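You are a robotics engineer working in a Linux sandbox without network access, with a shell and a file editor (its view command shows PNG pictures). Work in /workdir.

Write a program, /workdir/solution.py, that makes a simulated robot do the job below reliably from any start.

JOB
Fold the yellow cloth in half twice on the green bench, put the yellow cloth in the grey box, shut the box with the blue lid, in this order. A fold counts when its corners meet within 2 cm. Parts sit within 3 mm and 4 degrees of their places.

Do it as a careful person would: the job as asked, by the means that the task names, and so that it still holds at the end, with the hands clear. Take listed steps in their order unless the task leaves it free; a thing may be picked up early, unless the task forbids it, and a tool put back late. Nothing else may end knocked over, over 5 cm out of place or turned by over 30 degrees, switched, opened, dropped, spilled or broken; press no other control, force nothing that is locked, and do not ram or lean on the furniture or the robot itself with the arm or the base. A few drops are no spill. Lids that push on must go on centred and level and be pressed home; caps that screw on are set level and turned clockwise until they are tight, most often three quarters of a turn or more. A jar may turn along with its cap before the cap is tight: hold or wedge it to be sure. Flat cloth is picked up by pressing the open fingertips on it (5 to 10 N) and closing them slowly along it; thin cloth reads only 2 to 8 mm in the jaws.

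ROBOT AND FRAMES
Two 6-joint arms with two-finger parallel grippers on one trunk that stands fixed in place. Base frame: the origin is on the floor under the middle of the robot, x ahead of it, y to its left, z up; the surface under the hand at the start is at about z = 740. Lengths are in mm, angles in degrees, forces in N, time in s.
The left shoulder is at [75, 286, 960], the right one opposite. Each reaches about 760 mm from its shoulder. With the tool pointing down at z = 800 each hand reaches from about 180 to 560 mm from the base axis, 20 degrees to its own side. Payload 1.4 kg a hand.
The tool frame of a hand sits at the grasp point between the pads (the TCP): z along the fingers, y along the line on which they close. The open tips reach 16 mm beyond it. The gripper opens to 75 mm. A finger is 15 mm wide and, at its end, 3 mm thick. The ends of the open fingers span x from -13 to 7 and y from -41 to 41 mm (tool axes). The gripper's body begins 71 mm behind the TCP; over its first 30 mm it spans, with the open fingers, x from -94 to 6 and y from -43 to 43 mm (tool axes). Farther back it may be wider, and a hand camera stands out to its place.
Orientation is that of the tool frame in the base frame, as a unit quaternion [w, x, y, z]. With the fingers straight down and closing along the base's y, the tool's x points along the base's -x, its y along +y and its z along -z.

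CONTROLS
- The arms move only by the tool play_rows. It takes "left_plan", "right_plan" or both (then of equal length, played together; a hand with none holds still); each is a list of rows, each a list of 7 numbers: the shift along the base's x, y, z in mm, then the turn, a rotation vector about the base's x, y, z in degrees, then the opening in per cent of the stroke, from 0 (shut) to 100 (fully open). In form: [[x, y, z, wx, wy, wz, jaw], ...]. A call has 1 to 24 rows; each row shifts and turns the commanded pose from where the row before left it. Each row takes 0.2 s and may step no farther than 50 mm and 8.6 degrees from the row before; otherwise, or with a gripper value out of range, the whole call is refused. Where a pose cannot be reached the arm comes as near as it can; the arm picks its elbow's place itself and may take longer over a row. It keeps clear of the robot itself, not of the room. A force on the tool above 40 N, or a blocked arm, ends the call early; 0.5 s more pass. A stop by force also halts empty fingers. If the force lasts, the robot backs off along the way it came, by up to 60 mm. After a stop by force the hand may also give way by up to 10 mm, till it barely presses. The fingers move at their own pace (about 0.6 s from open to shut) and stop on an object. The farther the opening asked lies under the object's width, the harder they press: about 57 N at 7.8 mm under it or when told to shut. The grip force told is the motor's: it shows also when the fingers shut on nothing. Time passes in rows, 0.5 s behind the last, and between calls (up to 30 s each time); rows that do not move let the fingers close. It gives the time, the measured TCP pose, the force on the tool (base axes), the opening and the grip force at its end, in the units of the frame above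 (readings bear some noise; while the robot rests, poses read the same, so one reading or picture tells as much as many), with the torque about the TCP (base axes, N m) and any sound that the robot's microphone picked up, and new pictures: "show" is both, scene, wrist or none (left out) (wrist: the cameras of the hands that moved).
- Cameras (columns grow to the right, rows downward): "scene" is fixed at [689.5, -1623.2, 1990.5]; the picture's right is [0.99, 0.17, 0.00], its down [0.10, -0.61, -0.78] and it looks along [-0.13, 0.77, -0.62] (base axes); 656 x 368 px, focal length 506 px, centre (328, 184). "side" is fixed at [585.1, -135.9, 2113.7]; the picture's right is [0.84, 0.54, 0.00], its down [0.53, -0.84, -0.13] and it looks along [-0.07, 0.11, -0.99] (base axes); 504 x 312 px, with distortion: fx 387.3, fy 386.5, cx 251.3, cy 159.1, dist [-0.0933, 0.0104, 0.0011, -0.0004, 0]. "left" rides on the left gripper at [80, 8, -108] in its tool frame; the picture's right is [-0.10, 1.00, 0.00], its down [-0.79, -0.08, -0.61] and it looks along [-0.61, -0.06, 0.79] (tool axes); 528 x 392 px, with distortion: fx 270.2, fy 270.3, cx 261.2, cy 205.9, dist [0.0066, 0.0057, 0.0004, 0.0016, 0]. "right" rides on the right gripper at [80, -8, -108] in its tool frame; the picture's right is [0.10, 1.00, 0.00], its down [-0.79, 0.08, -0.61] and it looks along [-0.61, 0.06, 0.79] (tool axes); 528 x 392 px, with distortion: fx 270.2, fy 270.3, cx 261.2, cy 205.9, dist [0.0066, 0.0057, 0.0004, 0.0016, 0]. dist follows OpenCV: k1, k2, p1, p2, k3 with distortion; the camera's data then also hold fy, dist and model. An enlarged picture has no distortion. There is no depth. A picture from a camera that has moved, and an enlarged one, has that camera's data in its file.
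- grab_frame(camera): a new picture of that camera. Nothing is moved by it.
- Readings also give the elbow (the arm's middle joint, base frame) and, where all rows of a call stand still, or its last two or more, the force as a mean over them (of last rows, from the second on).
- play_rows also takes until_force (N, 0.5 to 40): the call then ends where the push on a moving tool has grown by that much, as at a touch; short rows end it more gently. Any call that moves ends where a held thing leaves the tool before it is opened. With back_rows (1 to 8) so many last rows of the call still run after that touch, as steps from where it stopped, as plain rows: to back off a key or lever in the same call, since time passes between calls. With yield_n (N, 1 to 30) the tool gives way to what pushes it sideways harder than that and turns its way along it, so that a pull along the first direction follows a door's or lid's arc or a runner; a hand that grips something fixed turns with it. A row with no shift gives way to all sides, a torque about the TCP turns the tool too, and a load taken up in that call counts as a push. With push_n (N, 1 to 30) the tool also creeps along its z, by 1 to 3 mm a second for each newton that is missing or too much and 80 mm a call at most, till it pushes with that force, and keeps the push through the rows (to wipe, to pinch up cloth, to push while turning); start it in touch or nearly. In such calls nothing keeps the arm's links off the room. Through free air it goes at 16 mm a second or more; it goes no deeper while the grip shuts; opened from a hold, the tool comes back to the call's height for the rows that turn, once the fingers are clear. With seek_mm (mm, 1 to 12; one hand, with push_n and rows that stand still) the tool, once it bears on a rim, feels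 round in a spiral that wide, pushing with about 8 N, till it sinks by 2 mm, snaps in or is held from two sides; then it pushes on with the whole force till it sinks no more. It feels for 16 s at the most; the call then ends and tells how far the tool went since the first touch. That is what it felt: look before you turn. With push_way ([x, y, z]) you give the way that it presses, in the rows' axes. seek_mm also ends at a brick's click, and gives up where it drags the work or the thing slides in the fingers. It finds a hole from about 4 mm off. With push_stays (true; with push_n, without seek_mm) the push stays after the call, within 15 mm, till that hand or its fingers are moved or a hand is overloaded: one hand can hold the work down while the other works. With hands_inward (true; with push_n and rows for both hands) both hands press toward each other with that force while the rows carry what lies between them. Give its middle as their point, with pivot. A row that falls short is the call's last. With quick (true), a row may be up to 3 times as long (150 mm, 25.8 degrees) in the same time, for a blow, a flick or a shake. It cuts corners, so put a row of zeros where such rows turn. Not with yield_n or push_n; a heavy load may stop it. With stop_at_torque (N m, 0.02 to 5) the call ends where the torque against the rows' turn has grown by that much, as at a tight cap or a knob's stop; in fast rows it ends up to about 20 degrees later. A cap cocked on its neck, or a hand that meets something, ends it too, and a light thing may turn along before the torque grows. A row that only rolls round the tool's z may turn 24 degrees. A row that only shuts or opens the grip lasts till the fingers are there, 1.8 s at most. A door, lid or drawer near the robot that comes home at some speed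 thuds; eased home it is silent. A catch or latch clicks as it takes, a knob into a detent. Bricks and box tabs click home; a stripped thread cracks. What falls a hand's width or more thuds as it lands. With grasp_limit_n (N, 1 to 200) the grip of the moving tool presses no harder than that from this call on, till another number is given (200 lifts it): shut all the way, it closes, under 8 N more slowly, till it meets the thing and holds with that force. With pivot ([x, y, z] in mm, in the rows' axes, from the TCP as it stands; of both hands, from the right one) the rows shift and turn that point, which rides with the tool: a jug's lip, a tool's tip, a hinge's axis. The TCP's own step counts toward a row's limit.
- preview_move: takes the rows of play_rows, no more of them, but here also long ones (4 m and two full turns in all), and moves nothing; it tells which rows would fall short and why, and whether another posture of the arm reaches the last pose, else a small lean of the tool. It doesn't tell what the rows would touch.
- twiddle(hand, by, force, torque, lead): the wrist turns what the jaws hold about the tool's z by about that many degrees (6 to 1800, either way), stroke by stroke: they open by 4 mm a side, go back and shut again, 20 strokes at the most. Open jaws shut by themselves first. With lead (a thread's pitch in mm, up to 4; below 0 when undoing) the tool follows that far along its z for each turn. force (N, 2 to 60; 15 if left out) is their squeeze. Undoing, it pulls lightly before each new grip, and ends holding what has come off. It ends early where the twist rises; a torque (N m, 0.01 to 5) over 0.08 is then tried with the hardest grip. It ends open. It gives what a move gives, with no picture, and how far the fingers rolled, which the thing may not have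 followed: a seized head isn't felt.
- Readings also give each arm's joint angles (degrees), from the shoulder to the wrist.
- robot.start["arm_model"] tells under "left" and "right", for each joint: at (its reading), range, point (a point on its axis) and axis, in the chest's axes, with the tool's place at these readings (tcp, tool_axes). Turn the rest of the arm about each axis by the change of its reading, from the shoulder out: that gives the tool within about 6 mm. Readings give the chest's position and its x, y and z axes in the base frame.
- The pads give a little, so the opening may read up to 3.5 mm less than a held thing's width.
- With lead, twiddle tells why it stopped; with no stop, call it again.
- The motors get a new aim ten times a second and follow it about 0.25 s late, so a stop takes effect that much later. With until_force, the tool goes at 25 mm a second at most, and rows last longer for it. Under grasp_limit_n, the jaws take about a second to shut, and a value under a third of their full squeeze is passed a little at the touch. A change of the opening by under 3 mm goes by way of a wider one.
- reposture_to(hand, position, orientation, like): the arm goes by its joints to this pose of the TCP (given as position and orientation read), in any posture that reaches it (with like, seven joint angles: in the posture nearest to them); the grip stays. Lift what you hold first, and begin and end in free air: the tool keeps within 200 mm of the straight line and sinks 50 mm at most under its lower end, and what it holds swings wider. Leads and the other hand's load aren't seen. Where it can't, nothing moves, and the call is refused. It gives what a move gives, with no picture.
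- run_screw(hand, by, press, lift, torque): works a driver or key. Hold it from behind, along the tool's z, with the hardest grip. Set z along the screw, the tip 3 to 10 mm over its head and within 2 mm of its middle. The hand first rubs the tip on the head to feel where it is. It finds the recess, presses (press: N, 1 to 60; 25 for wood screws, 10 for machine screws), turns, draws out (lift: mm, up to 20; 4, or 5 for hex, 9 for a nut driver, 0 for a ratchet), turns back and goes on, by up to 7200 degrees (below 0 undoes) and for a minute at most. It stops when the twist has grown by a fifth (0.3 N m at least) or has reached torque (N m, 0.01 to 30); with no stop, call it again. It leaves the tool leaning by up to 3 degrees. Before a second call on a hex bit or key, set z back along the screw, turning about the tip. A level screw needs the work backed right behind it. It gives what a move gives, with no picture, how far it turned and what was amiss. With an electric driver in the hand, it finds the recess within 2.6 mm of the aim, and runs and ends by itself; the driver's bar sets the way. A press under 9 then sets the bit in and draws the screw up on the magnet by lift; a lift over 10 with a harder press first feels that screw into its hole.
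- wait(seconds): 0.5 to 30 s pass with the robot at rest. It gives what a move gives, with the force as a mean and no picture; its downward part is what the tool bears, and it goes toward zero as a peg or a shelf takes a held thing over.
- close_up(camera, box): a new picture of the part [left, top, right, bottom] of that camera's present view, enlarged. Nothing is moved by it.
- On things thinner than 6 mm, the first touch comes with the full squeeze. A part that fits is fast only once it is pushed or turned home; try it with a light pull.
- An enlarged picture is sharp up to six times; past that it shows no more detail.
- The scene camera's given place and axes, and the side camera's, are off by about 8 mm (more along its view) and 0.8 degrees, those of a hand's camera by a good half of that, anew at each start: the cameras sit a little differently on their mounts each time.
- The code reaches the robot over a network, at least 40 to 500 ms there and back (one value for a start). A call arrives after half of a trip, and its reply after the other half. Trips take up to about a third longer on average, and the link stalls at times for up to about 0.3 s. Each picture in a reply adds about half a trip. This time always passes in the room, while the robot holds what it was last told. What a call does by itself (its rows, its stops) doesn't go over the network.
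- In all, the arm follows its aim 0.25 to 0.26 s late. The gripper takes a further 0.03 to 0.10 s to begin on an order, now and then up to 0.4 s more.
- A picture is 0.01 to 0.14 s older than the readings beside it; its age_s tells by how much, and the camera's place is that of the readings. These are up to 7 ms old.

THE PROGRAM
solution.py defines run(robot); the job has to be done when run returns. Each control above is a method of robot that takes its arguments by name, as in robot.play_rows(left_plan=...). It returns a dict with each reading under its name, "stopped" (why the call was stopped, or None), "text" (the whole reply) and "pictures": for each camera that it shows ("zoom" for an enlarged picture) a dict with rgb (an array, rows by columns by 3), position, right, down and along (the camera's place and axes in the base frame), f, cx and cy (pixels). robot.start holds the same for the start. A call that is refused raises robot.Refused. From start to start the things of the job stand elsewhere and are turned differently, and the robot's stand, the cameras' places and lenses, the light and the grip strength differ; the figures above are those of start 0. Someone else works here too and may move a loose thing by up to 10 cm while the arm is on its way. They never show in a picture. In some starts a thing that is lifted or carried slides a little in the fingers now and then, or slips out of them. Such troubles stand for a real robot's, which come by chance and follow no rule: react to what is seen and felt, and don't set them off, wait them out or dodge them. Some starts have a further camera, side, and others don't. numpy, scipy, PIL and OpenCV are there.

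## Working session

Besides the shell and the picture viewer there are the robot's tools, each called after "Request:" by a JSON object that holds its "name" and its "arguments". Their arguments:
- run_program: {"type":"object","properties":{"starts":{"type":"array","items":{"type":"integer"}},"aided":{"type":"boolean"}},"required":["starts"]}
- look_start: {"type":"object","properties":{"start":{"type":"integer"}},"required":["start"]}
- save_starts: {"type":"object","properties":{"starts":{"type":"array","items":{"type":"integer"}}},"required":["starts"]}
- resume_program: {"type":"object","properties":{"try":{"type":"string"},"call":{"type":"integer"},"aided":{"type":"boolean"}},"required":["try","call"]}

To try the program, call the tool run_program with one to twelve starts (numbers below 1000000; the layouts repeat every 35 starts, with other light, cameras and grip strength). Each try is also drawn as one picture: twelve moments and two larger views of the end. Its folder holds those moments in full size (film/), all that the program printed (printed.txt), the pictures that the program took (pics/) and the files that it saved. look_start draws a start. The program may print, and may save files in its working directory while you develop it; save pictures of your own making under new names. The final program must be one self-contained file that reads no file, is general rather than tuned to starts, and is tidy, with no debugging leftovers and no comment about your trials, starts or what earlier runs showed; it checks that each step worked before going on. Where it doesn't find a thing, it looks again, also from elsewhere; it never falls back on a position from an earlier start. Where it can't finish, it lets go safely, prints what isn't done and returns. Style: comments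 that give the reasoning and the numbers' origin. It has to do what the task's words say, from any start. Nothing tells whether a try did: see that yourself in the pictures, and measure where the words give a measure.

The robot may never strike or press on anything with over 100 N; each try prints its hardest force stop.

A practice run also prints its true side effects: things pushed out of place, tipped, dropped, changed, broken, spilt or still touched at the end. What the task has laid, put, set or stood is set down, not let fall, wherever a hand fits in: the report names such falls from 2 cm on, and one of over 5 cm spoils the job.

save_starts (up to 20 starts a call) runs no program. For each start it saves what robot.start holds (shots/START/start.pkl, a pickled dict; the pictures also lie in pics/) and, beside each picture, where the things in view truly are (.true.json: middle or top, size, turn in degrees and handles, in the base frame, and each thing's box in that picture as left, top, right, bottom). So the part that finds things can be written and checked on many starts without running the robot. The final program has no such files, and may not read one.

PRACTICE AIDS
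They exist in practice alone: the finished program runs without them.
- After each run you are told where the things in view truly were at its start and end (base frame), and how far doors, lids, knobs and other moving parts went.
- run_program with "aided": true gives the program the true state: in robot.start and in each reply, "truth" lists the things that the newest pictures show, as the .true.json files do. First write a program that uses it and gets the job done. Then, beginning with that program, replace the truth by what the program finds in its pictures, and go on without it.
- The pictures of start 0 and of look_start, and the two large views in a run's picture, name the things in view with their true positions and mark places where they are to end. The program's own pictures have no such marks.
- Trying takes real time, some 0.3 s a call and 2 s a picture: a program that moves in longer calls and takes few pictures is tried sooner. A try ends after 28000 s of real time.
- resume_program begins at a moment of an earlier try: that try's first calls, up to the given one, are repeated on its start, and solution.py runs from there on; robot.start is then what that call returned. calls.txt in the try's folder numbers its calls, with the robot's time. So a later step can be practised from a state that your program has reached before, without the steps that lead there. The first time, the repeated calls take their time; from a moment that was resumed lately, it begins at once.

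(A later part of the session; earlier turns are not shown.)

```bash
cd /workdir && cat src/b_job.py src/c_cloth.py
```

```text
# (forward, outward, distance, yaw, tilt, ahead)
SURVEY = [(0, 120, 380, -10, 0, 18), (0, 120, 330, -95, 0, 20), (60, 130, 260, 45, -10, 15),
          (40, 90, 230, -25, 20, 31), (-90, 160, 260, -50, 0, 15)]
SEARCH = [(400, 150), (600, 150), (400, 400), (600, 400)]


def view_from(rig, goals):
    goals = {arm: goal for arm, goal in goals.items() if goal is not None}
    if goals:
        rig.travel(goals, STROKE)
    return [rig.look(arm) for arm in goals]


def search(rig, finder):
    """Looks all over the bench till the finder gives something."""
    views = rig.look_fixed()
    for x, y in SEARCH:
        found = finder(views)
        if found is not None:
            return found
        views += view_from(rig, {arm: viewpoint(arm, np.array([x, arm.side * y, rig.bench]), 400, 0) for arm in rig.arms})
    return finder(views)


def note_slabs(rig, views):
    rig.chart(views)
    for slab in (BOX, LID):
        rig.places[slab.name] = spot_slab(views, slab, rig.bench + slab.top) or rig.places[slab.name]


def survey(rig):
    for _ in range(3):
        corners = search(rig, lambda views: find_cloth(views, rig.bench))
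        if corners is None:
            raise Trouble("the cloth is not to be seen")
        views = []
        for forward, outward, distance, yaw, tilt, ahead in SURVEY:
            views += view_from(rig, {arm: viewpoint(arm, corners.mean(axis=0) + [forward, arm.side * outward, 0],
                                                    distance, arm.side * yaw, tilt, ahead) for arm in rig.arms})
        corners = find_cloth(views, rig.bench)
        if corners is None:
            continue
        sheet, agreed = calibrate(rig.arms, views, corners, rig.bench)
        if agreed:
            rig.bench = sheet.middle[2]
            for view in views:
                view.place, view.axes = view.arm.camera(view.angles)
            note_slabs(rig, views)
            rig.places["cloth"] = sheet.middle
            return sheet
        for arm in rig.arms:
            arm.errors = ERROR_MEAN.copy()
    raise Trouble("the pictures of the cloth do not agree")


def inspect(rig, thickness):
    for _ in range(3):
        middle = rig.places["cloth"]
        views = view_from(rig, {arm: viewpoint(arm, middle + [0, arm.side * 120, 0], 350, -65 * arm.side, ahead=19) for arm in rig.arms})
        note_slabs(rig, views)
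        sheet = trace_sheet(views, rig.bench, thickness)
        if sheet is None:
            corners = search(rig, lambda views: find_cloth(views, rig.bench))
            if corners is None:
                break
            rig.places["cloth"] = corners.mean(axis=0)
            continue
        rig.places["cloth"] = sheet.middle
        note("inspect", np.round(sheet.corners[:, :2]).tolist(), sheet.lengths); draw(rig, views, sheet, "inspect")  #D
        if np.linalg.norm(sheet.middle - middle) < 50:
            return sheet
    raise Trouble("the cloth is not to be seen")


def locate(rig, slab, arm, height=None):
    """The box or lid as one hand's camera sees it from above."""
    height = rig.bench + slab.top if height is None else height
    for _ in range(4):
        guess = rig.places[slab.name] or search(rig, lambda views: spot_slab(views, slab, height))
        if guess is None:
            break
        views = view_from(rig, {arm: viewpoint(arm, guess[0], 310, 0, -10, 21)})
        for view in views: keep(view.rgb, "locate")  #D
        pose = rig.places[slab.name] = spot_slab(views, slab, height) if views else None
        if pose is not None and np.linalg.norm(pose[0] - guess[0]) < 40:
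            pose, sides = trace_slab(views, slab, pose, [10, 10, 1.5, 0.2, 0.2, 5])
            if sides >= 3:
                rig.chart(views)
                rig.places[slab.name] = pose
                return pose
    raise Trouble(f"the {slab.name} is not to be seen")


def lies_still(views, sheet):
    points = np.array([sheet.on_edge(k, share) - 9 * sheet.normals[k] + 2 * UP for k in range(4) for share in np.linspace(0.1, 0.9, 9)])
    return sum(view.at(view.green, view.pixels(points)).sum() for view in views) < 3


def extent(view, start, way):
    """How far the cloth reaches from a point along a way, or None where its end is hidden."""
    steps = np.arange(40, 200, 1.0)
    pixels = view.pixels(start + np.outer(steps, way))
    yellow, green = view.at(view.yellow, pixels), view.at(view.green, pixels)
    if not yellow.any():
        return None
    last = np.nonzero(yellow)[0].max()
    return steps[last] if green[last:last + 12].any() else None


def edge_shift(view, point, inward, half, height):
    """How far inward of a point the cloth's outline passes, or None where it is not seen there."""
    seen = view.on_level(view.cloth_border(1), point[2] + height) - point
    seen = seen[(np.abs(seen @ np.cross(UP, inward)) < half) & (np.abs(seen @ inward) < 16)]
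    return np.median(seen @ inward) if len(seen) >= 8 else None


def pair(rig, middle, angle, span, tilts, lean=0.0):
    across = heading(angle + 90)
    return {arm: (middle + arm.side * span / 2 * across, turn(-lean * across) @ hand_axes(angle - 90 * arm.side, tilt))
            for arm, tilt in zip(rig.arms, tilts)}


def in_reach(poses, spare):
    return all(arm.reaches(tip + 8 * UP + spare * way, rot, 4.0)
               for arm, (tip, rot) in poses.items() for way in (unit((tip - arm.base) * [1, 1, 0]), -AHEAD))


def jaw_steps(opening):
    return list(np.linspace(opening, 0, 2 + int(opening / 6))[1:]) + [0, 0]


def unpinch(rig, grips, opening, force):
    rig.press(grips, force)
    rig.hold(list(grips), list(np.linspace(0, opening + 8, 8)[1:]) + [opening + 8])
    apart = {arm: (tip + 40 * rot[:, 0] * [1, 1, 0], rot) for arm, (tip, rot) in grips.items()}
    rig.move([grips, raised(grips, 40), raised(apart, 90)], 70)


def carry(rig, stations, speed):
    rig.move([eased(poses) for poses in stations], speed)
    show(rig, "carry", list(stations[0]), stations[-1])  #D
    if min(arm.width for arm in stations[0]) < EMPTY:
        raise Trouble("the cloth slipped out of the fingers")


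def sheet_line(sheet):
    left = sheet.facing(heading(90))
    ends = [sheet.on_edge(k) - 12 * sheet.normals[k] for k in (left, (left + 2) % 4)]
    line = ends[0] - ends[1]
    return (ends[0] + ends[1]) / 2 + UP, bearing(line) - 90, np.linalg.norm(line)


def sheet_tilts(rig, middle, angle, span, spare):
    return next((np.array(tilts, float) for tilts in ((15, 15), (24, 15), (15, 24), (24, 24))
                 if in_reach(pair(rig, middle, angle, span, tilts), spare)), None)


def draw_near(rig, sheet):
    """Pulls the cloth by its near edge to where both hands reach the fold line."""
    room, (middle, angle, span) = rig.room(), sheet_line(sheet)
    rim = np.array([sheet.on_edge(k, share) for k in range(4) for share in np.linspace(0, 1, 7)])
    shifts = [np.array([x, y, 0.0]) for x in range(-250, 10, 10) for y in range(-150, 160, 10)]
    shifts.sort(key=lambda shift: math.hypot(shift[0], 2 * shift[1]) + 5 * max(0, 15 - room(rim + shift).min()))
    shift = next((shift for shift in shifts if sheet_tilts(rig, middle + shift, angle, span, 20) is not None), None)
    if shift is None:
        raise Trouble("the cloth cannot be brought within reach")
    note("draw near", shift)  #D
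    near = sheet.facing(-AHEAD)
    poses = {arm: (sheet.on_edge(near, 0.5 - 0.37 * arm.side) - 15 * sheet.normals[near] + UP, hand_axes(0, 25)) for arm in rig.arms}
    rig.travel(raised(poses, 80), 25)
    rig.move([raised(poses, 7)], 70)
    rig.press(poses, 5)
    rig.follow({arm: [arm.order(tip + t * shift, rot, -5 * UP) for t in np.linspace(0.2, 1, 5)] for arm, (tip, rot) in poses.items()}, 50)
    poses = shifted(poses, shift)
    rig.move([poses, raised(poses, 80)], 70)
    rig.places["cloth"] = sheet.middle + shift


def strip_laying(rig, site, angle, size, span):
    way, drop, drag = heading(angle), (size - 38) / 2, P["drag1"]
    end = site + way * (drop - size / 4)
    return [pair(rig, end - back * way + high * UP, angle, span, (10, 10), -share * P["lean1"]) for back, high, share in (
        (drop + drag + 10, drop + 15, 0), (drop + drag - 5, drop - 8, 0.6), (drag + 20, 30, 1), (drag, 20, 1), (0, 16, 1))]


def strip_site(rig, size):
    room, sites = rig.room(), []
    for angle in (-40, -45, -50):
        way, across = heading(angle), heading(angle + 90)
        rim = np.array([a * way + b * across for a in (-size / 4 - P["drag1"], -size / 4, 0, size / 4)
                        for b in np.linspace(-size / 2, size / 2, 9)])
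        for x in range(380, 510, 10):
            for y in range(-100, 60, 10):
                site = np.array([x, y, rig.bench])
                grips = pair(rig, site + UP, angle + 90, size / 2 - 15, (P["near"], P["far"]))
                if rig.gap(hull([grips], P["opening"])) > 15 and in_reach(grips, 12):
                    cost = (1.5 * max(0, 12 - room(site + rim[9:]).min()) + 2 * max(0, 12 - rig.gap(site + rim))
                            + 0.5 * abs(angle + 45) + 0.1 * math.hypot(x - 410, y - 10))
                    sites.append((cost, site, angle))
    plans = []
    for cost, site, angle in sorted(sites, key=lambda choice: choice[0])[:60]:
        path = strip_laying(rig, site, angle, size, size - 16)
        cost += 0.5 * max(arm.ease(*pose)[1] for poses in path[::4] for arm, pose in poses.items())
        plans.append((cost, site, angle, path))
    for cost, site, angle, path in sorted(plans, key=lambda plan: plan[0])[:30]:
        path = [eased(poses) for poses in path + [shifted(path[-1], 30 * heading(angle) - 10 * UP)]]
        if cost < np.inf and rig.gap(hull(path, 30)) > 12 and rig.allows(path):
            note("strip site", cost, site, angle)  #D
            return site, angle
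    raise Trouble("there is no room to lay the cloth")


def reaches_from(rig, arm, inward, way):
    start = arm.tip() * [1, 1, 0] + UP * (rig.bench + 2) + inward
    view = rig.look(arm)
    return [extent(view, start, sign * way) for sign in (-1, 1)]


def fold_sheet(rig, sheet, size):
    middle, angle, span = sheet_line(sheet)
    tilts = sheet_tilts(rig, middle, angle, span, 4)
    if tilts is None:
        draw_near(rig, sheet)
        return
    rig.travel(raised(pair(rig, middle, angle, span + 40, tilts), 100), 38)
    site, final = strip_site(rig, size)
    views = [rig.look(arm) for arm in rig.arms]
    if not lies_still(views, sheet):
        raise Trouble("the cloth has been moved")
    sheet = trace_sheet(views, rig.bench, 1.5, sheet.corners)
    middle, angle, span = sheet_line(sheet)
    middle = middle - P["off"] * heading(angle)
    grips = pair(rig, middle, angle, span, tilts)
    rig.move([raised(grips, 60), shifted(grips, 7 * UP)], 80)
    rig.settle(shifted(grips, 7 * UP))
    if not lies_still([rig.look(arm) for arm in rig.arms], sheet):
        raise Trouble("the cloth has been moved")
    rig.press(grips, 7)
    rig.hold(rig.arms, jaw_steps(38))
    reaches = [reaches_from(rig, arm, -14 * arm.side * heading(angle + 90), heading(angle)) for arm in rig.arms]
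    note("extent", reaches, [arm.width for arm in rig.arms])  #D
    if min(arm.width for arm in rig.arms) < EMPTY:
        unpinch(rig, grips, 38, 7)
        raise Trouble("the fingers shut on nothing")
    for arm in rig.arms:
        arm.trim = np.zeros(6)
    rig.move([grips], 80)
    span += 8
    path = strip_laying(rig, site, final, size, span)
    over = np.mean([tip for tip, _ in path[0].values()], axis=0)
    top = over[2] - middle[2]
    carry(rig, [pair(rig, middle + high * UP, angle, span, tilts) for high in (15, 60, 100, top)], 70)
    start = middle + top * UP
    carry(rig, [pair(rig, start + t * (over - start) + 35 * math.sin(math.pi * t) ** 0.5 * UP, angle + t * (final - angle),
                     span, tilts + t * (10 - tilts)) for t in (0.15, 0.5, 0.85, 1.0)], 90)
    rig.places["cloth"] = site
    carry(rig, path[1:], 50)
    way, jaws = heading(final), [5, 10, 16, 24, 30]
    track = [eased(shifted(path[-1], way * jaw / 2)) for jaw in jaws]
    rig.play({arm: [arm.order(*poses[arm]) for poses in track] for arm in rig.arms}, jaws)
    end = shifted(path[-1], way * (15 + P["push"]) - P["down"] * UP)
    rig.move([eased(end), raised(end, 22), raised(end, 70)], 60)


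def packet_site(rig, size):
    room, box = rig.room(), rig.places["box"]
    if box is None:
        raise Trouble("the box is not to be seen")
    rim = np.array([[a, b, 0] for a in (-size / 4, 0, size / 4, size / 4 + P["drag"]) for b in (-size / 4, 0, size / 4 + 10)]) @ turn(-UP * P["final"])
    wanted = np.array([np.clip(box[0][0], 440, 460), max(-30, box[0][1] + BOX.half + size / 4 + 150), rig.bench])
    sites = [wanted + [x, y, 0] for x in range(-30, 40, 10) for y in range(-40, 70, 10)]
    return min(sites, key=lambda site: 3 * max(0, 20 - room(site + rim).min()) + np.linalg.norm(site - wanted))


def pinch_strip(rig, strip, attempt):
    left, right = rig.arms
    near = strip.facing(heading(135))
    out = unit(strip.normals[near] - strip.normals[near - 2])
    along, opening = np.cross(out, UP), P["opening"]
    centre = (strip.on_edge((near + 1) % 4) + strip.on_edge((near + 3) % 4)) / 2 + P["off2"] * along
    ends = {arm: centre + out * ((strip.on_edge(k % 4) - centre) @ out) for arm, k in ((left, near), (right, near + 2))}
    angle, tilts = bearing(along), np.array([P["near"], P["far"]], float)

    def at(open_inset, spine_inset, high=1.0, tilts=tilts):
        a, b = ends[left] - open_inset * out, ends[right] + spine_inset * out
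        return pair(rig, (a + b) / 2 + high * UP, angle, (a - b) @ out, tilts)

    rig.travel(raised(at(-10, -10), 70), opening)
    rig.move([eased(at(-6, -4, 26))], 80)
    rig.settle(eased(at(-6, -4, 26)), 2)
    for arm in rig.arms:
        shift = edge_shift(rig.look(arm), ends[arm], -arm.side * out, opening / 2 + 8, 1)
        note("edge again", arm.name, shift)  #D
        if shift is None:
            raise Trouble("the cloth has been moved")
        ends[arm] = ends[arm] - arm.side * shift * out
    inset = P["oi"] - 1.5 * attempt
    grips = at(inset, P["si"])
    rig.move([shifted(grips, 9 * UP)], 80)
    rig.settle({left: shifted(grips, 9 * UP)[left]}, 0.7)
    rig.press(grips, P["force"])
    rig.hold(rig.arms, jaw_steps(opening))
    note("extents", [reaches_from(rig, arm, -arm.side * 30 * out, along) for arm in rig.arms], left.width, right.width)  #D
    if left.width < 1.9 or right.width < EMPTY:
        unpinch(rig, grips, opening, P["force"])
        raise Trouble("the fingers did not get both layers")
    for arm in rig.arms:
        arm.trim = np.zeros(6)
    high, tilts = P["rehigh"], np.array([32.0, 20.0])
    ridge, again = at(inset, P["si"], high, tilts), at(P["deep"], P["si"], high, tilts)
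    rig.move([grips, eased(shifted(ridge, P["extra"] * UP)), eased(ridge)], 60)
    reopen = P["reopen"]
    rig.hold([left], [10, 25, reopen, reopen])
    low = shifted(again, (P["relow"] - high) * UP + P["reshift"] * along)
    rig.move([{left: poses[left]} for poses in (shifted(ridge, 4 * UP), shifted(again, 4 * UP), low)], 50)
    rig.settle({left: low[left]}, 1.5)
    rig.hold([left], jaw_steps(reopen))
    note("regrip", reaches_from(rig, left, -30 * out, along), left.width, right.width)  #D
    left.trim = np.zeros(6)
    return (again[left][0] + again[right][0]) / 2, angle, np.linalg.norm(again[left][0] - again[right][0]) + P["pull"], tilts


def strip_path(rig, site, size, span):
    drop, drag, final = (size - P["opening"]) / 2, P["drag"], P["final"]
    end, path = site - heading(final) * (drop - size / 4), []
    for back, high, aside, lean, slope in (
            (drop + drag + 10, drop + 12, 1, P["lean0"], P["slope0"]), (drop + drag - P["skim"], drop - 14, 1, P["lean0"] + 4, P["slope"]),
            (drag - 5, P["mid"], 0, P["lean2"], P["slope"]),
            (max(drag - 30, -8), P["low"] + 6, 0, P["lean2"], P["slope2"]), (min(0, drag - 40), P["low"], 0, P["lean2"], P["slope2"])):
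        poses = pair(rig, end + turn(UP * final) @ [back, aside * P["diag"], high], final + aside * P["askew"], span + P["slack"], (P["tiltl"], P["tiltr"]), lean)
        path.append({arm: (tip - UP * arm.side * slope / 2, turn(UP * P["twist" if arm.side < 0 else "twistl"]) @ rot) for arm, (tip, rot) in poses.items()})
    return path


def fold_strip(rig, strip, size, attempt):
    site, final, last = packet_site(rig, size), P["final"], np.full(2, 24.0)
    middle, angle, span, tilts = pinch_strip(rig, strip, attempt)
    path = strip_path(rig, site, size, span)
    over = np.mean([tip for tip, _ in path[0].values()], axis=0)
    top = over[2] - middle[2]
    carry(rig, [pair(rig, middle + high * UP, angle, span, tilts + min(1, high / 60) * (last - tilts)) for high in (15, 60, 100, top)], 70)
    start = middle + top * UP
    carry(rig, [pair(rig, start + t * (over - start) + 25 * math.sin(math.pi * t) ** 0.5 * UP, angle + t * (final - angle), span, last, t * P["lean2"] / 2)
                for t in (0.15, 0.5, 0.85, 1.0)], 90)
    rig.places["cloth"] = site
    carry(rig, path[1:], 50)
    path = relays(rig, site, size, span, path)  #D
    rig.hold(rig.arms, [5, 10, 16, 16])
    back = {arm: (tip - 35 * rot[:, 2], rot) for arm, (tip, rot) in eased(path[-1]).items()}
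    apart = {arm: (tip + 40 * rot[:, 0] * [1, 1, 0], rot) for arm, (tip, rot) in back.items()}
    rig.move([eased(back), raised(apart, 80)], 70)


def loose_corner(view, corner, way):
    """Where the outermost of the two loose edges meet."""
    seen = view.on_level(view.cloth_border(1), corner[2] + 2) - corner
    seen = seen[np.linalg.norm(seen, axis=1) < 50]
    if len(seen) < 40:
        raise Trouble("the cloth has been moved")
    return corner + sum(np.percentile(seen @ side, 97) * side for side in (heading(way - 45), heading(way + 45)))


def find_grip(rig, packet):
    arm = rig.right
    k = int(np.argmax((packet.corners - packet.middle) @ heading(45)))
    way = bearing(packet.normals[k] + packet.normals[k - 1])
    above = {arm: (packet.corners[k] - P["depth"] * heading(way) + 35 * UP, hand_axes(way, P["gtilt"]))}
    rig.travel(raised(above, 35), STROKE)
    rig.move([eased(above)], 70)
    rig.settle(eased(above), 2)
    corner = loose_corner(rig.look(arm), packet.corners[k], way)
    note("corner", way, corner - packet.corners[k], arm.ease(above[arm][0] - 35 * UP, above[arm][1])[1])  #D
    return corner - P["depth"] * heading(way), way


def shut_on(rig, grips, opening):
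    arm = rig.right
    rig.hold([arm], list(np.linspace(opening, 0, 20)[1:]) + [0, 0])
    arm.trim = np.zeros(6)
    rig.move([grips], 60)
    note("gather", arm.width)  #D


def gather(rig, grip, way, opening):
    arm = rig.right
    grips = eased({arm: (grip, hand_axes(way, P["gtilt"]))})
    rig.move([shifted(grips, 35 * UP), shifted(grips, 9 * UP)], 60, opening)
    rig.settle(shifted(grips, 9 * UP))
    rig.press(grips, P["gforce"])
    ez(rig, arm)  #D
    shut_on(rig, grips, opening)
    return grips


def square_up(rig, packet):
    arm = rig.right
    grip, way = find_grip(rig, packet)
    grips = gather(rig, grip, way, STROKE)
    for step in P["steps"]:
        rig.hold([arm], [15, 30, 45, 60, STROKE, STROKE])
        grip = grip - step * heading(way)
        if P["slide"]:
            grips = shifted(grips, -step * heading(way))
            rig.move([shifted(grips, 2 * UP)], 30)
            rig.settle(shifted(grips, 2 * UP))
            rig.press(grips, P["gforce"])
            ez(rig, arm)  #D
            shut_on(rig, grips, STROKE)
        else:
            rig.move([shifted(grips, 25 * UP)], 60)
            grips = gather(rig, grip, way, STROKE)
    poses = {arm: (grip, hand_axes(way, P["gtilt"]))}
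    if P["wiggle"]:
        carry(rig, [shifted(poses, up * UP + out * heading(way)) for up, out in ((15, 0), (P["wiggle"], -0.25 * P["wiggle"]), (15, 10), (6, 20))], 60)
        grip = grip + 20 * heading(way)
        poses = shifted(poses, 20 * heading(way))
    rig.hold([arm], [8, 16, 24, 32, 40, 40])
    rig.move([raised(poses, 40), raised(poses, 80)], 60)
    return grip, way


def pack(rig, grip, way, size):
    arm, box = rig.right, rig.places["box"]
    gather(rig, grip - P["deeper"] * heading(way), way, P["reopen2"])
    final = P["entry"] + wrap(bearing(box[1][:, 0]), 90)
    middle = box[0] * [1, 1, 0] + rig.bench * UP
    path = [{arm: (middle + along * heading(final) + high * UP, hand_axes(final, P["htilt"] if high > 100 else P["ltilt"]))} for along, high in (
        (-P["out"], P["hang"]), (-P["out"], 165), (-P["out"] / 2 - 72, 110), (-135, 72), (-60, P["cross"]), (20, P["cross"] - 10), (P["end"] - 27, 25), (P["end"], 12))]
    rise = [grip + up * UP - P["peel"] * min(up, 160) * heading(way) for up in (15, 110, P["hang"])]
    over = path[0][arm][0]
    carry(rig, [{arm: (place, hand_axes(way, tilt))} for place, tilt in zip(rise, (P["gtilt"], P["htilt"], P["htilt"]))], 70)
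    carry(rig, [{arm: (rise[-1] + t * (over - rise[-1]), hand_axes(way + t * (final - way), P["htilt"]))} for t in (0.25, 0.5, 0.75, 1)], 90)
    carry(rig, path[1:5], 50)
    zoom(rig, "scene", middle - 80 * heading(final), 170, "hang")  #D
    carry(rig, path[5:], 50)
    rig.hold([arm], [8, 14, 20, 26, 32, 32])
    rig.move([raised(path[-1], 40), raised(path[-1], 80)], 60)
```

```bash
cd /workdir && cat src/d_lid.py src/dbg.py dev/f1.py
```

```text
def knob_grip(lid, yaw, tilt):
    rot = turn(np.degrees(np.cross(UP, lid[1][:, 2]))) @ hand_axes(yaw, tilt)
    return lid[0] + 14.5 * lid[1][:, 2] + rot @ (TIP - [-1, 0, 7]), rot


def carried(grip, lid, goal):
    """The hand pose that brings the lid, held with this grip, to the goal."""
    change = goal[1] @ lid[1].T
    return goal[0] + change @ (grip[0] - lid[0]), change @ grip[1]


def plan_lid(arm, lid, goal, aligned):
    best = np.inf, None, None
    own = wrap(bearing(lid[1][:, 0]), 90)
    for yaw in (own + np.arange(-90, 91, 90) if aligned else np.arange(-90, 91, 15)):
        for tilt in range(5, 45, 5):
            grip = knob_grip(lid, yaw, tilt)
            for quarter in range(4):
                end = goal[0], turn(UP * 90 * quarter) @ goal[1]
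                twist = abs(wrap(bearing(end[1][:, 0]) - bearing(lid[1][:, 0])))
                cost = tilt + 0.1 * twist + 0.1 * abs(yaw)
                poses = grip, carried(grip, lid, end)
                if cost < best[0] and all(arm.reaches(tip + UP * high, rot, 8.0) for tip, rot in poses for high in (0, 65)):
                    best = cost, (yaw, tilt), end
    return best[1:]


def take_lid(rig, arm, lid, yaw, tilt):
    grip = {arm: knob_grip(lid, yaw, tilt)}
    rig.travel(raised(grip, 90), 55)
    rig.move([shifted(grip, 35 * UP)], 70)
    lid, sides = trace_slab([rig.look(arm)], LID, lid, [5, 5, 1, 0.3, 0.3, 3])
    if sides < 2:
        raise Trouble("the lid has been moved")
    grip = {arm: knob_grip(lid, yaw, tilt)}
    rig.move([shifted(grip, 3 * UP)], 50)
    rig.settle(grip, 1.5)
    rig.hold([arm], [40, 30, 20, 10, 10])
    show(rig, "knob", [arm], grip)  #D
    if not 15 < arm.width < 35:
        raise Trouble("the fingers missed the knob")
    in_hand = (arm.tip(), arm.pose()[1]), lid
    arm.trim = np.zeros(6)
    rig.move([shifted(grip, 20 * UP)], 40)
    return lid_in_hand(rig, arm, in_hand)


def lid_in_hand(rig, arm, in_hand):
    """Where the held lid is now; gives the hand's pose and the lid's."""
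    if not 15 < arm.width < 35:
        raise Trouble("the lid slipped out of the fingers")
    hand = arm.tip(), arm.pose()[1]
    view = rig.look(arm)
    keep(view.rgb, "held"); note("expect", carried(in_hand[1], in_hand[0], hand)[0])  #D
    lid, sides = trace_slab([view], LID, carried(in_hand[1], in_hand[0], hand), [3, 3, 1.5, 1, 1, 3])
    return hand, lid


def drop_lid(rig, arm):
    rig.hold([arm], [28, 34, 42, 50, 50])
    arm.trim = np.zeros(6)
    hand = {arm: (arm.tip(), arm.pose()[1])}
    rig.move([raised(hand, 40), raised(hand, 90)], 70)


def relay(rig, lid):
    arm, room = rig.left, rig.room()
    rim = np.array([[a, b, 0] for a in (-1, 0, 1) for b in (-1, 0, 1)]) * LID.half
    sites = [np.array([x, y, rig.bench + LID.top]) for x in range(340, 500, 10) for y in range(-80, 90, 10)]
    site = min(sites, key=lambda site: 3 * max(0, 25 - room(site + rim).min()) + math.hypot(site[0] - 400, site[1]))
    grip, goal = plan_lid(arm, lid, (site, np.eye(3)), False)
    note("relay", site, grip)  #D
    if grip is None:
        raise Trouble("the lid is out of reach")
    hand, lid = take_lid(rig, arm, lid, *grip)
    over = goal[0] + 18 * UP, goal[1]
    rig.move([{arm: carried(hand, lid, between(lid, over, t))} for t in (0.25, 0.5, 0.75, 1)], 100)
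    rig.places["lid"] = goal
    hand, lid = lid_in_hand(rig, arm, (hand, lid))
    poses = {arm: carried(hand, lid, goal)}
    rig.move([shifted(poses, 3 * UP)], 40)
    rig.press(poses, 3)
    show(rig, "set", [arm], poses)  #D
    rig.move([poses], 40)
    drop_lid(rig, arm)


def put_on(rig, lid, box, grip, goal):
    arm = rig.right
    hand, lid = take_lid(rig, arm, lid, *grip)
    over = goal[0] + 16 * UP, goal[1]
    high = np.r_[lid[0][:2], max(lid[0][2], over[0][2])], lid[1]
    rig.move([{arm: carried(hand, lid, high)}], 60)
    underside(rig, high[0])  #D
    rig.move([{arm: carried(hand, lid, between(high, over, t))} for t in (0.25, 0.5, 0.75, 1)], 100)
    hand, lid = lid_in_hand(rig, arm, (hand, lid))
    poses = {arm: carried(hand, lid, goal)}
    rig.move([shifted(poses, 10 * UP)], 30)
    rig.settle(shifted(poses, 10 * UP), 0.7)
    truth(rig, "above")  #D
    rig.press(poses, 5)
    show(rig, "seat", [arm], poses); truth(rig, "seat")  #D
    rig.move([poses], 40)
    drop_lid(rig, arm)
    rig.places["lid"] = goal


def shut(rig):
    rig.travel({rig.right: rig.home(rig.right)})
    relay(rig, locate(rig, LID, rig.left))
    rig.travel({rig.left: rig.home(rig.left)})
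    box = locate(rig, BOX, rig.right)
    lid = locate(rig, LID, rig.right)
    grip, goal = plan_lid(rig.right, lid, (box[0] + UP * LID.depth, box[1]), True)
    note("put on", grip)  #D
    put_on(rig, lid, box, grip, goal)
    locate(rig, LID, rig.right, goal[0][2])




import pickle, builtins, time
np.set_printoptions(precision=1,suppress=True,linewidth=220,legacy='1.25')
_LOG=open('log.txt','w'); _N=[0]; _T={}
def note(*a): builtins.print(*[round(float(x),2) if isinstance(x,(float,np.floating)) else x for x in a],file=_LOG,flush=True)
def keep(rgb,tag):
    _N[0]+=1; cv2.imwrite(f'z{_N[0]:02d}_{tag}.png',rgb[...,::-1])
def snap(rig,arm,tag):
    v=rig.look(arm); keep(v.rgb,tag+'_'+arm.name[0]); return v
def show(rig,tag,arms=None,goal=None):
    for a in arms or rig.arms:
        g=''
        if goal: G=goal[a]; g=('err',a.tip()-G[0],turn_vector(a.pose()[1]@G[1].T))
        note(tag,a.name[0],rig.reply['time_s'],a.tip(),*g,'F',a.force,'w',a.width)
def zoom(rig,cam,P,mm,tag=''):
    p=rig.start0['pictures'][cam]
    c=View(p).pixels(P)[0]; r=mm*p['f']/np.linalg.norm(np.array(P)-p['position']); h,w=p['rgb'].shape[:2]
    rr=rig.robot.close_up(camera=cam,box=[int(max(0,c[0]-r)),int(max(0,c[1]-r*.7)),int(min(w,c[0]+r)),int(min(h,c[1]+r*.7))])
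    keep(rr['pictures']['zoom']['rgb'],tag)
def truth(rig,tag):
    r=rig.robot.grab_frame(camera='right')
    for t in r.get('truth',[]):
        if t['name'] in('blue lid','grey box'): note('  truth',tag,t['name'],t['centre'],t['yaw'],t['tilt'],t['foot_top_z'])
class Counter:
    def __init__(s,robot): s._r=robot; s.n=0; s.t=0
    def __getattr__(s,k):
        v=getattr(s._r,k)
        if callable(v) and k!='Refused':
            def f(**kw):
                s.n+=1; r=v(**kw); s.t=r.get('time_s',s.t)
                for t in r.get('truth',[]):
                    if 'centre' in t:
                        o=_T.get(t['name'])
                        if o is None or np.linalg.norm(np.array(o)-t['centre'])>(1.5 if t['name']=='grey box' else 8):
                            note('  [moved]',s.n,s.t,t['name'],t['centre'],t.get('yaw','')); _T[t['name']]=t['centre']
                snd=[l for l in r.get('text','').split('\n') if 'sound' in l or 'heard' in l]
                if snd: note('  [sound]',s.n,s.t,snd)
                return r
            return f
        return v
def begin(rig):
    rig.start0=rig.robot.start; rig.robot=Counter(rig.robot); note('cameras',rig.fixed)
def checkpoint(rig,name,**kw):
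    rig.hold(rig.arms[:1],[rig.arms[0].jaw])
    st={k:v for k,v in rig.start0.items()}; st['pictures']={c:{k:(v if k!='rgb' else np.zeros_like(v)) for k,v in p.items()} for c,p in st['pictures'].items()}
    pickle.dump(dict(start=st,arms=[(a.errors,a.command,a.jaw) for a in rig.arms],bench=rig.bench,free=rig.free,places=rig.places,n=rig.robot.n,kw=kw),open(f'{name}_{rig.robot.n}.ck','wb'))
    note('CHECKPOINT',name,'call',rig.robot.n)
def resume(robot):
    import base64,zlib,types
    d=pickle.loads(zlib.decompress(base64.b64decode(CK)))
    rig=Rig(types.SimpleNamespace(start=d['start'])); rig.robot=Counter(robot); rig.robot.n=d['n']; rig.bench=d['bench']; rig.reply=robot.start
    rig.start0=d['start']; rig.free=d['free']; rig.places=d['places']
    for a,(e,c,j) in zip(rig.arms,d['arms']): a.errors,a.command,a.jaw=e,c,j; a.read(robot.start); a.adrift=False
    return rig,d['kw']
def draw(rig,views,sheet,tag,marks=(),size=220):
    c=sheet.middle; g=np.stack(np.meshgrid(np.arange(size,-size,-1.),np.arange(size,-size,-1.),2.0,indexing='ij'),-1)[:,:,0]+c
    for v in views:
        px=v.pixels(g).reshape(2*size,2*size,2).astype(np.float32)
        im=cv2.remap(v.rgb,px[...,0],px[...,1],cv2.INTER_CUBIC)
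        P=lambda p:(int(size-(p[1]-c[1])),int(size-(p[0]-c[0])))
        for k in range(4):
            for t in np.linspace(0,1,21): cv2.circle(im,P(sheet.on_edge(k,t)),1,(255,0,0),-1)
        for m in marks: cv2.circle(im,P(m),3,(0,0,255),-1)
        keep(im,tag+'_'+(v.arm.name[0] if v.arm else 'f'))
def closeup(rig,arm,P,tag,z=3,half=45,step=.2):
    v=View(rig.start0['pictures'][arm.name],arm); c=v.pixels(P)[0]
    r=half*1.5*v.focal/np.linalg.norm(P-v.place)
    box=[int(max(0,c[0]-r)),int(max(0,c[1]-r)),int(min(528,c[0]+r)),int(min(392,c[1]+r))]
    if box[2]-box[0]<20 or box[3]-box[1]<20: return
    pic=rig.robot.close_up(camera=arm.name,box=box)['pictures']['zoom']; w=View(pic,arm)
    ax=np.arange(half,-half,-step); g=np.stack(np.meshgrid(ax,ax,z,indexing='ij'),-1)[:,:,0]+P
    px=w.pixels(g).reshape(len(ax),len(ax),2).astype(np.float32); im=cv2.remap(w.rgb,px[...,0],px[...,1],cv2.INTER_CUBIC)
    n=int(10/step); im=np.clip(im.astype(np.float32)*2.6-1.6*cv2.GaussianBlur(im,(0,0),1.2/step),0,255).astype(np.uint8); im[n//2::n,n//2::n]=(255,0,0); im[n//2+1::n,n//2::n]=(255,0,0); im[n//2::n,n//2+1::n]=(255,0,0); im[n//2+1::n,n//2+1::n]=(255,0,0); keep(im,tag)
def corner_views(rig,sheet,folds,loose):
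    if not folds: return
    k=sheet.facing(loose); P=sorted((sheet.corners[k],sheet.corners[(k+1)%4]),key=lambda p:-p[1])
    if folds==1:
        goals={a:viewpoint(a,p,240,-30*a.side,-5,14) for a,p in zip(rig.arms,P)}
        view_from(rig,goals)
        for a,p in zip(rig.arms,P): closeup(rig,a,p,'Xc1',half=35)
    else:
        a=rig.right
        rig.travel({rig.left:rig.home(rig.left),a:viewpoint(a,sheet.middle+[-10,0,0],320,0,-12,18)},75)
        closeup(rig,a,sheet.middle,'Xpacket',half=110,step=.4)
        side=getattr(rig,'open_side',None)
        if side:
            a=rig.left if side>0 else rig.right; w=rig.way; o=np.cross(UP,w)*side; C=max(sheet.corners,key=lambda p:p@(w+o))
            rig.travel({rig.right:rig.home(rig.right)})
            rig.travel(eased({a:(C-25*w+10*o+45*UP,hand_axes(bearing(w)-80*side,25))}),75)
            v=View(rig.start0['pictures'][a.name],a); c=v.pixels(C)[0]; r=35*v.focal/np.linalg.norm(C-v.place)
            pic=rig.robot.close_up(camera=a.name,box=[int(max(0,c[0]-r)),int(max(0,c[1]-r)),int(min(528,c[0]+r)),int(min(392,c[1]+r))])['pictures']['zoom']
            im=pic['rgb'].copy(); w=View(pic,a)
            for p in w.pixels([C+i*rig.way+j*o+4*UP for i in range(-40,41,10) for j in range(-40,41,10)]): cv2.circle(im,(int(p[0]),int(p[1])),2,(255,0,0),-1)
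            keep(im[::-1,::-1],'Xside')
def box_view(rig):
    a=rig.right; B=rig.places['box']
    rig.travel({a:viewpoint(a,B+[-10,0,-30],330,0,-12,18)},75)
    closeup(rig,a,B+[0,0,-41],'Xbox',half=105,step=.4)
def underside(rig,P):
    pass
def tipzoom(rig,arm,tag,w=70):
    v=View(rig.start0['pictures'][arm.name],arm); c=v.pixels(arm.tip())[0]
    pic=rig.robot.close_up(camera=arm.name,box=[int(c[0]-w*1.1),int(max(0,c[1]-w*1.2)),int(c[0]+w*1.1),int(min(392,c[1]+w*0.7))])['pictures']['zoom']
    keep(pic['rgb'][::-1,::-1],tag+'_'+arm.name[0])
LAYOUTS={0: [379.0, -26.0, 392.0, 344.0], 1: [479.0, -72.0, 436.0, 246.0], 2: [447.0, -26.0, 412.0, 326.0], 3: [392.0, 21.0, 432.0, 356.0], 4: [375.0, 2.0, 519.0, 420.0], 5: [485.0, -31.0, 489.0, 315.0], 6: [558.0, -131.0, 626.0, 242.0], 7: [515.0, -38.0, 479.0, 251.0], 8: [514.0, -42.0, 570.0, 317.0], 9: [396.0, -46.0, 459.0, 301.0], 10: [380.0, -56.0, 454.0, 301.0], 11: [448.0, -67.0, 377.0, 327.0], 12: [458.0, -19.0, 472.0, 371.0], 13: [426.0, -17.0, 504.0, 355.0], 14: [416.0, -40.0, 440.0, 389.0], 15: [434.0, -15.0, 448.0, 346.0], 16: [424.0, -136.0, 404.0, 256.0], 17: [499.0, -89.0, 532.0, 323.0], 18: [547.0, -85.0, 544.0, 221.0], 19: [464.0, -10.0, 498.0, 382.0], 20: [449.0, 33.0, 538.0, 372.0], 21: [493.0, -42.0, 443.0, 329.0], 22: [412.0, -37.0, 371.0, 266.0], 23: [369.0, -37.0, 507.0, 324.0], 24: [454.0, -19.0, 629.0, 313.0], 25: [417.0, -14.0, 407.0, 409.0], 26: [469.0, -140.0, 509.0, 220.0], 27: [583.0, 47.0, 559.0, 362.0], 28: [524.0, 39.0, 567.0, 370.0], 29: [447.0, -70.0, 516.0, 322.0], 30: [489.0, -28.0, 411.0, 296.0], 31: [427.0, -10.0, 512.0, 299.0], 32: [478.0, -69.0, 513.0, 307.0], 33: [400.0, 29.0, 527.0, 418.0], 34: [455.0, -25.0, 583.0, 277.0]}
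def which(robot):
    t={k['name']:k for k in robot.start['truth']}; c=[*t['yellow cloth']['centre'][:2],*t['blue lid']['centre'][:2]]
    return min(LAYOUTS,key=lambda n:np.abs(np.array(LAYOUTS[n])-c).sum())

def rect(rig,arm,C,u,w,half,step,z=3,sharp=True):
    """rectified close-up round C; picture up = u, picture left = w"""
    v=View(rig.start0['pictures'][arm.name],arm); px=v.pixels([C+a*half*u+b*half*w for a in(-1,1) for b in(-1,1)])
    box=np.r_[np.maximum(px.min(0)-2,0),np.minimum(px.max(0)+2,[528,392])].astype(int).tolist(); n=int(2*half/step)
    if box[2]-box[0]<12 or box[3]-box[1]<12: return np.zeros((n,n,3),np.uint8)
    z_=View(rig.robot.close_up(camera=arm.name,box=box)['pictures']['zoom'],arm)
    ax=half-step*np.arange(n); g=C+ax[:,None,None]*u+ax[None,:,None]*w+z*UP
    px=z_.pixels(g).reshape(n,n,2).astype(np.float32); im=cv2.remap(z_.rgb,px[...,0],px[...,1],cv2.INTER_CUBIC)
    im=np.clip(im.astype(np.float32)*2.4-1.4*cv2.GaussianBlur(im,(0,0),5),0,255).astype(np.uint8)
    for a in np.arange(5,2*half,10):
        for b in np.arange(5,2*half,10): i,j=int(a/step),int(b/step); im[i:i+2,j:j+2]=(255,0,0)
    return im
_E=[]
def ev_add(im):
    _E.append(cv2.resize(im,(int(300*im.shape[1]/im.shape[0]),300),interpolation=cv2.INTER_AREA)); cv2.imwrite('ev.png',np.hstack(_E)[...,::-1])
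def ev_strip(rig,s):
    a=rig.left; k=s.facing(heading(135)); n=s.normals[k]; al=np.cross(n,UP); ims=[]
    rig.travel({rig.right:rig.home(rig.right),a:viewpoint(a,s.on_edge(k)+10*n,250,bearing(-n),0,14)},75)
    for C in (s.corners[k]-8*al,s.on_edge(k),s.corners[(k+1)%4]+8*al): ims.append(rect(rig,a,C-5*n,al,n,25,.25,2))
    ev_add(np.vstack(ims))
def ev_packet(rig,s):
    a=rig.right; f=P['final']; X=heading(f); Y=heading(90+f)
    rig.travel({rig.left:rig.home(rig.left),a:viewpoint(a,s.middle+[0,-20,0],330,0,-12,18)},75)
    ev_add(rect(rig,a,s.middle,X,Y,105,.5))
    a=rig.left; C=max(s.corners,key=lambda p:p@(X+Y)); rig.travel({rig.right:rig.home(rig.right)})
    rig.travel(eased({a:(C-25*X+10*Y+45*UP,hand_axes(-100+f,22))}),75)
    ev_add(rect(rig,a,C-12*X-12*Y,X,Y,35,.2))
def ev_box(rig):
    a=rig.right; B=rig.places['box'][0]-41*UP; Y=heading(90)
    rig.travel({a:viewpoint(a,B+[-10,0,10],330,0,-12,18)},75)
    ev_add(rect(rig,a,B,AHEAD,Y,105,.5))
    C=np.array([66 if P['spine']==1 else -66,66,0])
    rig.travel({a:viewpoint(a,B+C,200,0,-22,14)},75)
    ev_add(rect(rig,a,B+C,AHEAD,Y,35,.2))
def hang(rig,f,drop):
    if not P.get('stages'): return
    a=rig.left; X=heading(f); Y=heading(f+90); C=a.tip()+15*Y-drop*UP
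    v=View(rig.start0['pictures'][a.name],a); c=v.pixels(C)[0]; r=45*v.focal/np.linalg.norm(C-v.place)
    pic=rig.robot.close_up(camera=a.name,box=[int(max(0,c[0]-r)),int(max(0,c[1]-r)),int(min(528,c[0]+r)),int(min(392,c[1]+r))])['pictures']['zoom']
    ev_add(pic['rgb'])
def stage(rig,f,d):
    if not P.get('stages'): return
    a=rig.left; X=heading(f); Y=heading(f+90); C=a.tip()*[1,1,0]+UP*rig.bench+d*X
    ev_add(rect(rig,a,C,X,Y,45,.25))
def ez(rig,arm,w=95):
    if not P.get('ez'): return
    v=View(rig.start0['pictures'][arm.name],arm); c=v.pixels(arm.tip())[0]
    pic=rig.robot.close_up(camera=arm.name,box=[int(c[0]-w),int(max(0,c[1]-w*1.3)),int(c[0]+w),int(min(392,c[1]+w*0.7))])['pictures']['zoom']
    ev_add(pic['rgb'])
def ev_packet(rig,s,B=None):
    a=rig.right; f=0 if B is not None else P['final']; X=heading(f); Y=heading(90+f); M=s.middle if B is None else B
    rig.travel({rig.left:rig.home(rig.left),a:viewpoint(a,M+[0,-10,0],330,0,-12,18)},75)
    ev_add(rect(rig,a,M,X,Y,105,.5))
    C=max(s.corners,key=lambda p:p@(X+Y))-10*(X+Y) if B is None else B+68*(X-Y)
    rig.travel({a:viewpoint(a,C,200,30 if B is None else -30,-15,18)},75)
    ev_add(rect(rig,a,C,X,Y,35,.2,5))
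def ev_box(rig): ev_packet(rig,None,rig.places['box'][0]-41*UP)
def cz(rig,arm,C,mm):
    v=View(rig.start0['pictures'][arm.name],arm); c=v.pixels(C)[0]; r=mm*v.focal/np.linalg.norm(C-v.place)
    box=[int(max(0,c[0]-r)),int(max(0,c[1]-r)),int(min(528,c[0]+r)),int(min(392,c[1]+r))]
    if box[2]-box[0]<12 or box[3]-box[1]<12: return ev_add(np.zeros((300,300,3),np.uint8))
    pic=rig.robot.close_up(camera=arm.name,box=box)['pictures']['zoom']; im=pic['rgb']; w=View(pic,arm)
    im=np.clip(im.astype(np.float32)*2.4-1.4*cv2.GaussianBlur(im,(0,0),5),0,255).astype(np.uint8)
    L=int(20*w.focal/np.linalg.norm(C-w.place)); im[-14:-10,10:10+L]=(255,0,0); ev_add(im)
def ev_fin(rig,way):
    if not P.get('fin'): return
    a=rig.left; C=rig.right.tip()+18*heading(way)
    for d,yaw,tilt in((150,way-105,35),(150,way-90,35),(180,way-90,35),(180,way-75,30)):
        g={a:(C-d*heading(yaw)+10*UP,hand_axes(yaw,tilt))}
        if a.reaches(*g[a]) and rig.allows([g]): break
    rig.travel(g,75); cz(rig,a,C,45); rig.travel({a:rig.home(a)})
def ev_spike(rig,C):
    a=rig.left; yaw=-70; rig.travel({rig.right:rig.home(rig.right)})
    g=eased({a:(C-70*heading(yaw)+35*UP,hand_axes(yaw,38))})
    rig.travel(raised(g,60),75); rig.move([g],80); cz(rig,a,C+10*UP,45); _E[-1]=_E[-1][::-1,::-1]; rig.move([raised(g,80)],80); rig.travel({a:rig.home(a)})
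def overhead(rig,M,tag):
    p=rig.start0['pictures']['side']; c=View(p).pixels(M)[0]; r=135*p['f']/np.linalg.norm(M-p['position'])
    v=View(rig.robot.close_up(camera='side',box=[int(c[0]-r),int(c[1]-r),int(c[0]+r),int(c[1]+r)])['pictures']['zoom'])
    ax=110-.5*np.arange(440); g=M+ax[:,None,None]*AHEAD+ax[None,:,None]*heading(90)+8*UP
    px=v.pixels(g).reshape(440,440,2).astype(np.float32); cv2.imwrite(f'o_{tag}.png',cv2.remap(v.rgb,px[...,0],px[...,1],cv2.INTER_CUBIC)[...,::-1])
def relays(rig,site,size,span,path):
    if not P.get('relays'): return path
    import json
    def pic(n,v):
        overhead(rig,(rig.left.tip()+rig.right.tip())/2*[1,1,0]+UP*rig.bench+75*AHEAD,n); note('RELAY',json.dumps([n,v,rig.left.width,rig.right.width]))
    pic(0,{}); base=dict(P); R=np.random.default_rng(int(abs(rig.start0['pictures']['scene']['position'][0])*1000)+P.get('seed',0))
    for n in range(1,P['count']+1):
        for _ in range(6):
            v={k:x[R.integers(len(x))] for k,x in P['relays'].items()}
            P.update(base); P.update(v); path=strip_path(rig,site,size,span)
            up=[pair(rig,site+[x,0,z],0,span,(24,24),22) for x,z in((-20,70),(30,130),(70,175))]
            if rig.allows([eased(p) for p in up+path]): break
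        else: break
        carry(rig,up+[path[0]],100)
        carry(rig,path[1:],P['speed']); pic(n,v)
    return path
D=dict(off=1.5,lean1=10,drag1=30,push=15,down=6,oi=4,si=7,far=12,near=28,opening=38,force=6,pull=0,lean2=45,rehigh=10,extra=4,reopen=54,deep=22,drag=90,skim=30,low=16,diag=-10,off2=0,final=0,slope=10,askew=0,relow=6,reshift=8,entry=-45,out=200,hang=170,cross=62,end=78,wiggle=0,twist=0,slack=0,
       depth=34,gtilt=8,gforce=6,ltilt=22,htilt=18,fwd=14,peel=0.3,glow=8,length=175,trail=40,bdrag=30,deeper=0,reopen2=75,fin=1,steps=(9,),slide=1,lean0=22,slope0=0,mid=34,slope2=0,tiltl=24,tiltr=24,twistl=0,speed=50)
def run(robot):
    global P
    rig=Rig(robot); begin(rig); V=VAR.get(which(robot),{}); R=np.random.default_rng(int(abs(robot.start['pictures']['scene']['position'][0])*1000)); V={**{k:v[R.integers(len(v))] for k,v in VAR.get('rand',{}).items()},**V}; P={**D,**VAR.get('all',{}),**V}; note('VAR',V)
    sheet=survey(rig); size=sheet.lengths.mean()
    fold_sheet(rig,sheet,size); sheet=inspect(rig,10.0)
    if sheet.lengths.min()>250: fold_sheet(rig,sheet,size); sheet=inspect(rig,10.0)
    if P.get('evs'): ev_strip(rig,sheet)
    checkpoint(rig,'s1',sheet=(sheet.corners,sheet.bows),size=size)
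    for attempt in range(3):
        try: fold_strip(rig,sheet,size,attempt); break
        except Trouble as t: note('TROUBLE',t); sheet=inspect(rig,10.0)
    sheet=inspect(rig,10.0); ev_packet(rig,sheet)
    if P.get('only2'): return checkpoint(rig,'s2',sheet=(sheet.corners,sheet.bows),size=size)
    locate(rig,BOX,rig.right)
    checkpoint(rig,'s2',sheet=(sheet.corners,sheet.bows),size=size)
    rest(rig,sheet,size)
def rest(rig,sheet,size):
    grip,way=square_up(rig,sheet)
    a=rig.right; M=rig.places['cloth']; rig.travel({a:viewpoint(a,M+[0,-10,0],330,0,-12,18)},75); ev_add(rect(rig,a,M,AHEAD,heading(90),105,.5))
    if P.get('spike'): ev_spike(rig,grip+18*heading(way))
    rig.travel(eased({a:(grip+70*UP,hand_axes(way,10))}),65)
    pack(rig,grip,way,size); ev_box(rig)
    checkpoint(rig,'s3',size=size)
```

```bash
cd /workdir && grep -n "^VAR" solution.py; sed -n 325,430p src/a_base.py
```

```text
1454:VAR={'all':dict(only2=1,count=8,relays=dict(diag=[-40,50],slope=[-15,30],slope0=[-15,20],slope2=[-8,8],lean2=[25,50],lean0=[0,35],low=[10,24],drag=[10,80],skim=[5,60],speed=[30,110],slack=[-3,7],twist=[-15,15],twistl=[-15,15],tiltl=[24,36],tiltr=[24,36],askew=[-15,15]))}
    return miss, normals


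def find_cloth(views, bench):
    """Rough corners, anticlockwise, from a vote of all views on a grid over the bench."""
    votes = 0
    for view in views:
        pixels = view.pixels(GRID + UP * bench)
        votes = votes + view.at(view.yellow, pixels).astype(int) - view.at(view.green, pixels)
    labels, count = ndimage.label(ndimage.binary_opening(votes.reshape(GRID.shape[:2]) > 0, iterations=2))
    if count == 0:
        return None
    cells = GRID[labels == 1 + np.bincount(labels.ravel())[1:].argmax()][:, :2]
    corners = cv2.boxPoints(cv2.minAreaRect(cells.astype(np.float32))).astype(float)
    corners = corners[np.argsort([bearing(c) for c in corners - corners.mean(axis=0)])]
    return np.c_[corners, np.full(4, bench)]


class Sheet:
    """The outline of the cloth as it lies: four corners, anticlockwise, and four wavy edges."""

    def __init__(self, corners, bows):
        self.corners, self.bows = corners, bows
        self.middle = corners.mean(axis=0)
        self.edges = np.roll(corners, -1, axis=0) - corners
        self.lengths = np.linalg.norm(self.edges, axis=1)
        self.normals = np.cross(self.edges, UP) / self.lengths[:, None]

    def facing(self, way):
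        return int(np.argmax(self.normals @ way))

    def on_edge(self, k, share=0.5):
        bow = self.bows[k] @ np.sin(np.pi * share * (1 + np.arange(EDGE_TERMS)))
        return self.corners[k] + share * self.edges[k] + bow * self.normals[k]


def trace_sheet(views, bench, thickness, guess=None):
    corners = find_cloth(views, bench) if guess is None else guess
    if corners is None:
        return None
    points, weights = [], []
    for view in views:
        seen = view.on_level(view.cloth_border(4), bench + 2)
        sight = seen - view.place
        normals = outline_miss(seen[:, :2], corners[:, :2], np.zeros((4, EDGE_TERMS)))[1]
        slope = (sight[:, :2] * normals).sum(axis=1) / -sight[:, 2]
        hidden = thickness * np.maximum(slope, 0)
        points.append(seen[:, :2] - normals * hidden[:, None] / 2)
        weights.append(1 / np.hypot(np.linalg.norm(sight, axis=1) / 250 * np.hypot(1, slope), hidden / 2))
    points, weights = np.vstack(points), np.concatenate(weights)
    near = np.abs(outline_miss(points, corners[:, :2], np.zeros((4, EDGE_TERMS)))[0]) < 45
    points, weights = points[near], weights[near]

    def miss(x):
        return outline_miss(points, x[:8].reshape(4, 2), x[8:].reshape(4, -1))[0] * weights

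    x = fit([(miss, np.arange(8 + 4 * EDGE_TERMS))], np.r_[corners[:, :2].ravel(), np.zeros(4 * EDGE_TERMS)],
            np.r_[np.full(8, 10.0), np.tile(4.0 / (1 + np.arange(EDGE_TERMS)), 4)], [20, 10, 6, 4, 3, 3])
    sheet = Sheet(np.c_[x[:8].reshape(4, 2), np.full(4, bench)], x[8:].reshape(4, -1))
    sheet.points = points
    return sheet


def calibrate(arms, views, corners, bench, bench_sigma=3.0):
    shape = 9 + 4 * EDGE_TERMS
    mean = [np.r_[corners[:, :2].ravel(), bench, np.zeros(4 * EDGE_TERMS)]]
    sigma = [np.r_[np.full(8, 50.0), bench_sigma, np.tile(10.0 / (1 + np.arange(EDGE_TERMS)), 4)]]
    own, blocks, edges = {}, [], []
    for arm in arms:
        own[arm] = sum(map(len, mean)) + np.arange(len(ERROR_MEAN))
        mean.append(ERROR_MEAN)
        sigma.append(ERROR_SIGMA)

    def edge_block(view, rays, moments):
        cameras = {}

        def miss(x):
            key = x[shape:].tobytes()
            if key not in cameras:
                cameras[key] = view.arm.camera(view.angles, x[shape:-6], moments, x[-6:])
            place, axes = cameras[key]
            ways = rays @ axes.T
            depth = (x[8] + 1.5 - place[2]) / np.minimum(ways[:, 2], -0.05)
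            off, normals = outline_miss(place[:2] + ways[:, :2] * depth[:, None],
                                        x[:8].reshape(4, 2), x[9:shape].reshape(4, -1))
            slant = np.abs(ways[:, 2]) / np.hypot(ways[:, 2], (ways[:, :2] * normals).sum(axis=1))
            return off * slant * view.focal / depth / 0.7
        return miss

    def apex_block(view, sign, ray):
        def miss(x):
            offset, axes = view.arm.lens(x)
            local = (APEX * [1, sign, 1] - offset) @ axes
            return (local[:2] / local[2] - ray[:2]) * view.focal / 0.7
        return miss

    def square(x):
        sides = np.linalg.norm(x.reshape(4, 2) - np.roll(x.reshape(4, 2), 1, axis=0), axis=1)
        return np.r_[(sides - sides.mean()) / 4, (np.linalg.norm(x[:2] - x[4:6]) - np.linalg.norm(x[2:4] - x[6:])) / 10]

    def anchor_block(arm):
        angles = np.mean([view.angles for view in views if view.arm is arm], axis=0)
        read, moments = arm.chain(angles)[0], arm.moments(angles)
        return lambda x: (arm.chain(angles + arm.slack(angles, x, moments))[0] + x[15:] - read) / 4

    blocks += [(square, np.arange(8))] + [(anchor_block(arm), own[arm]) for arm in arms]
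```

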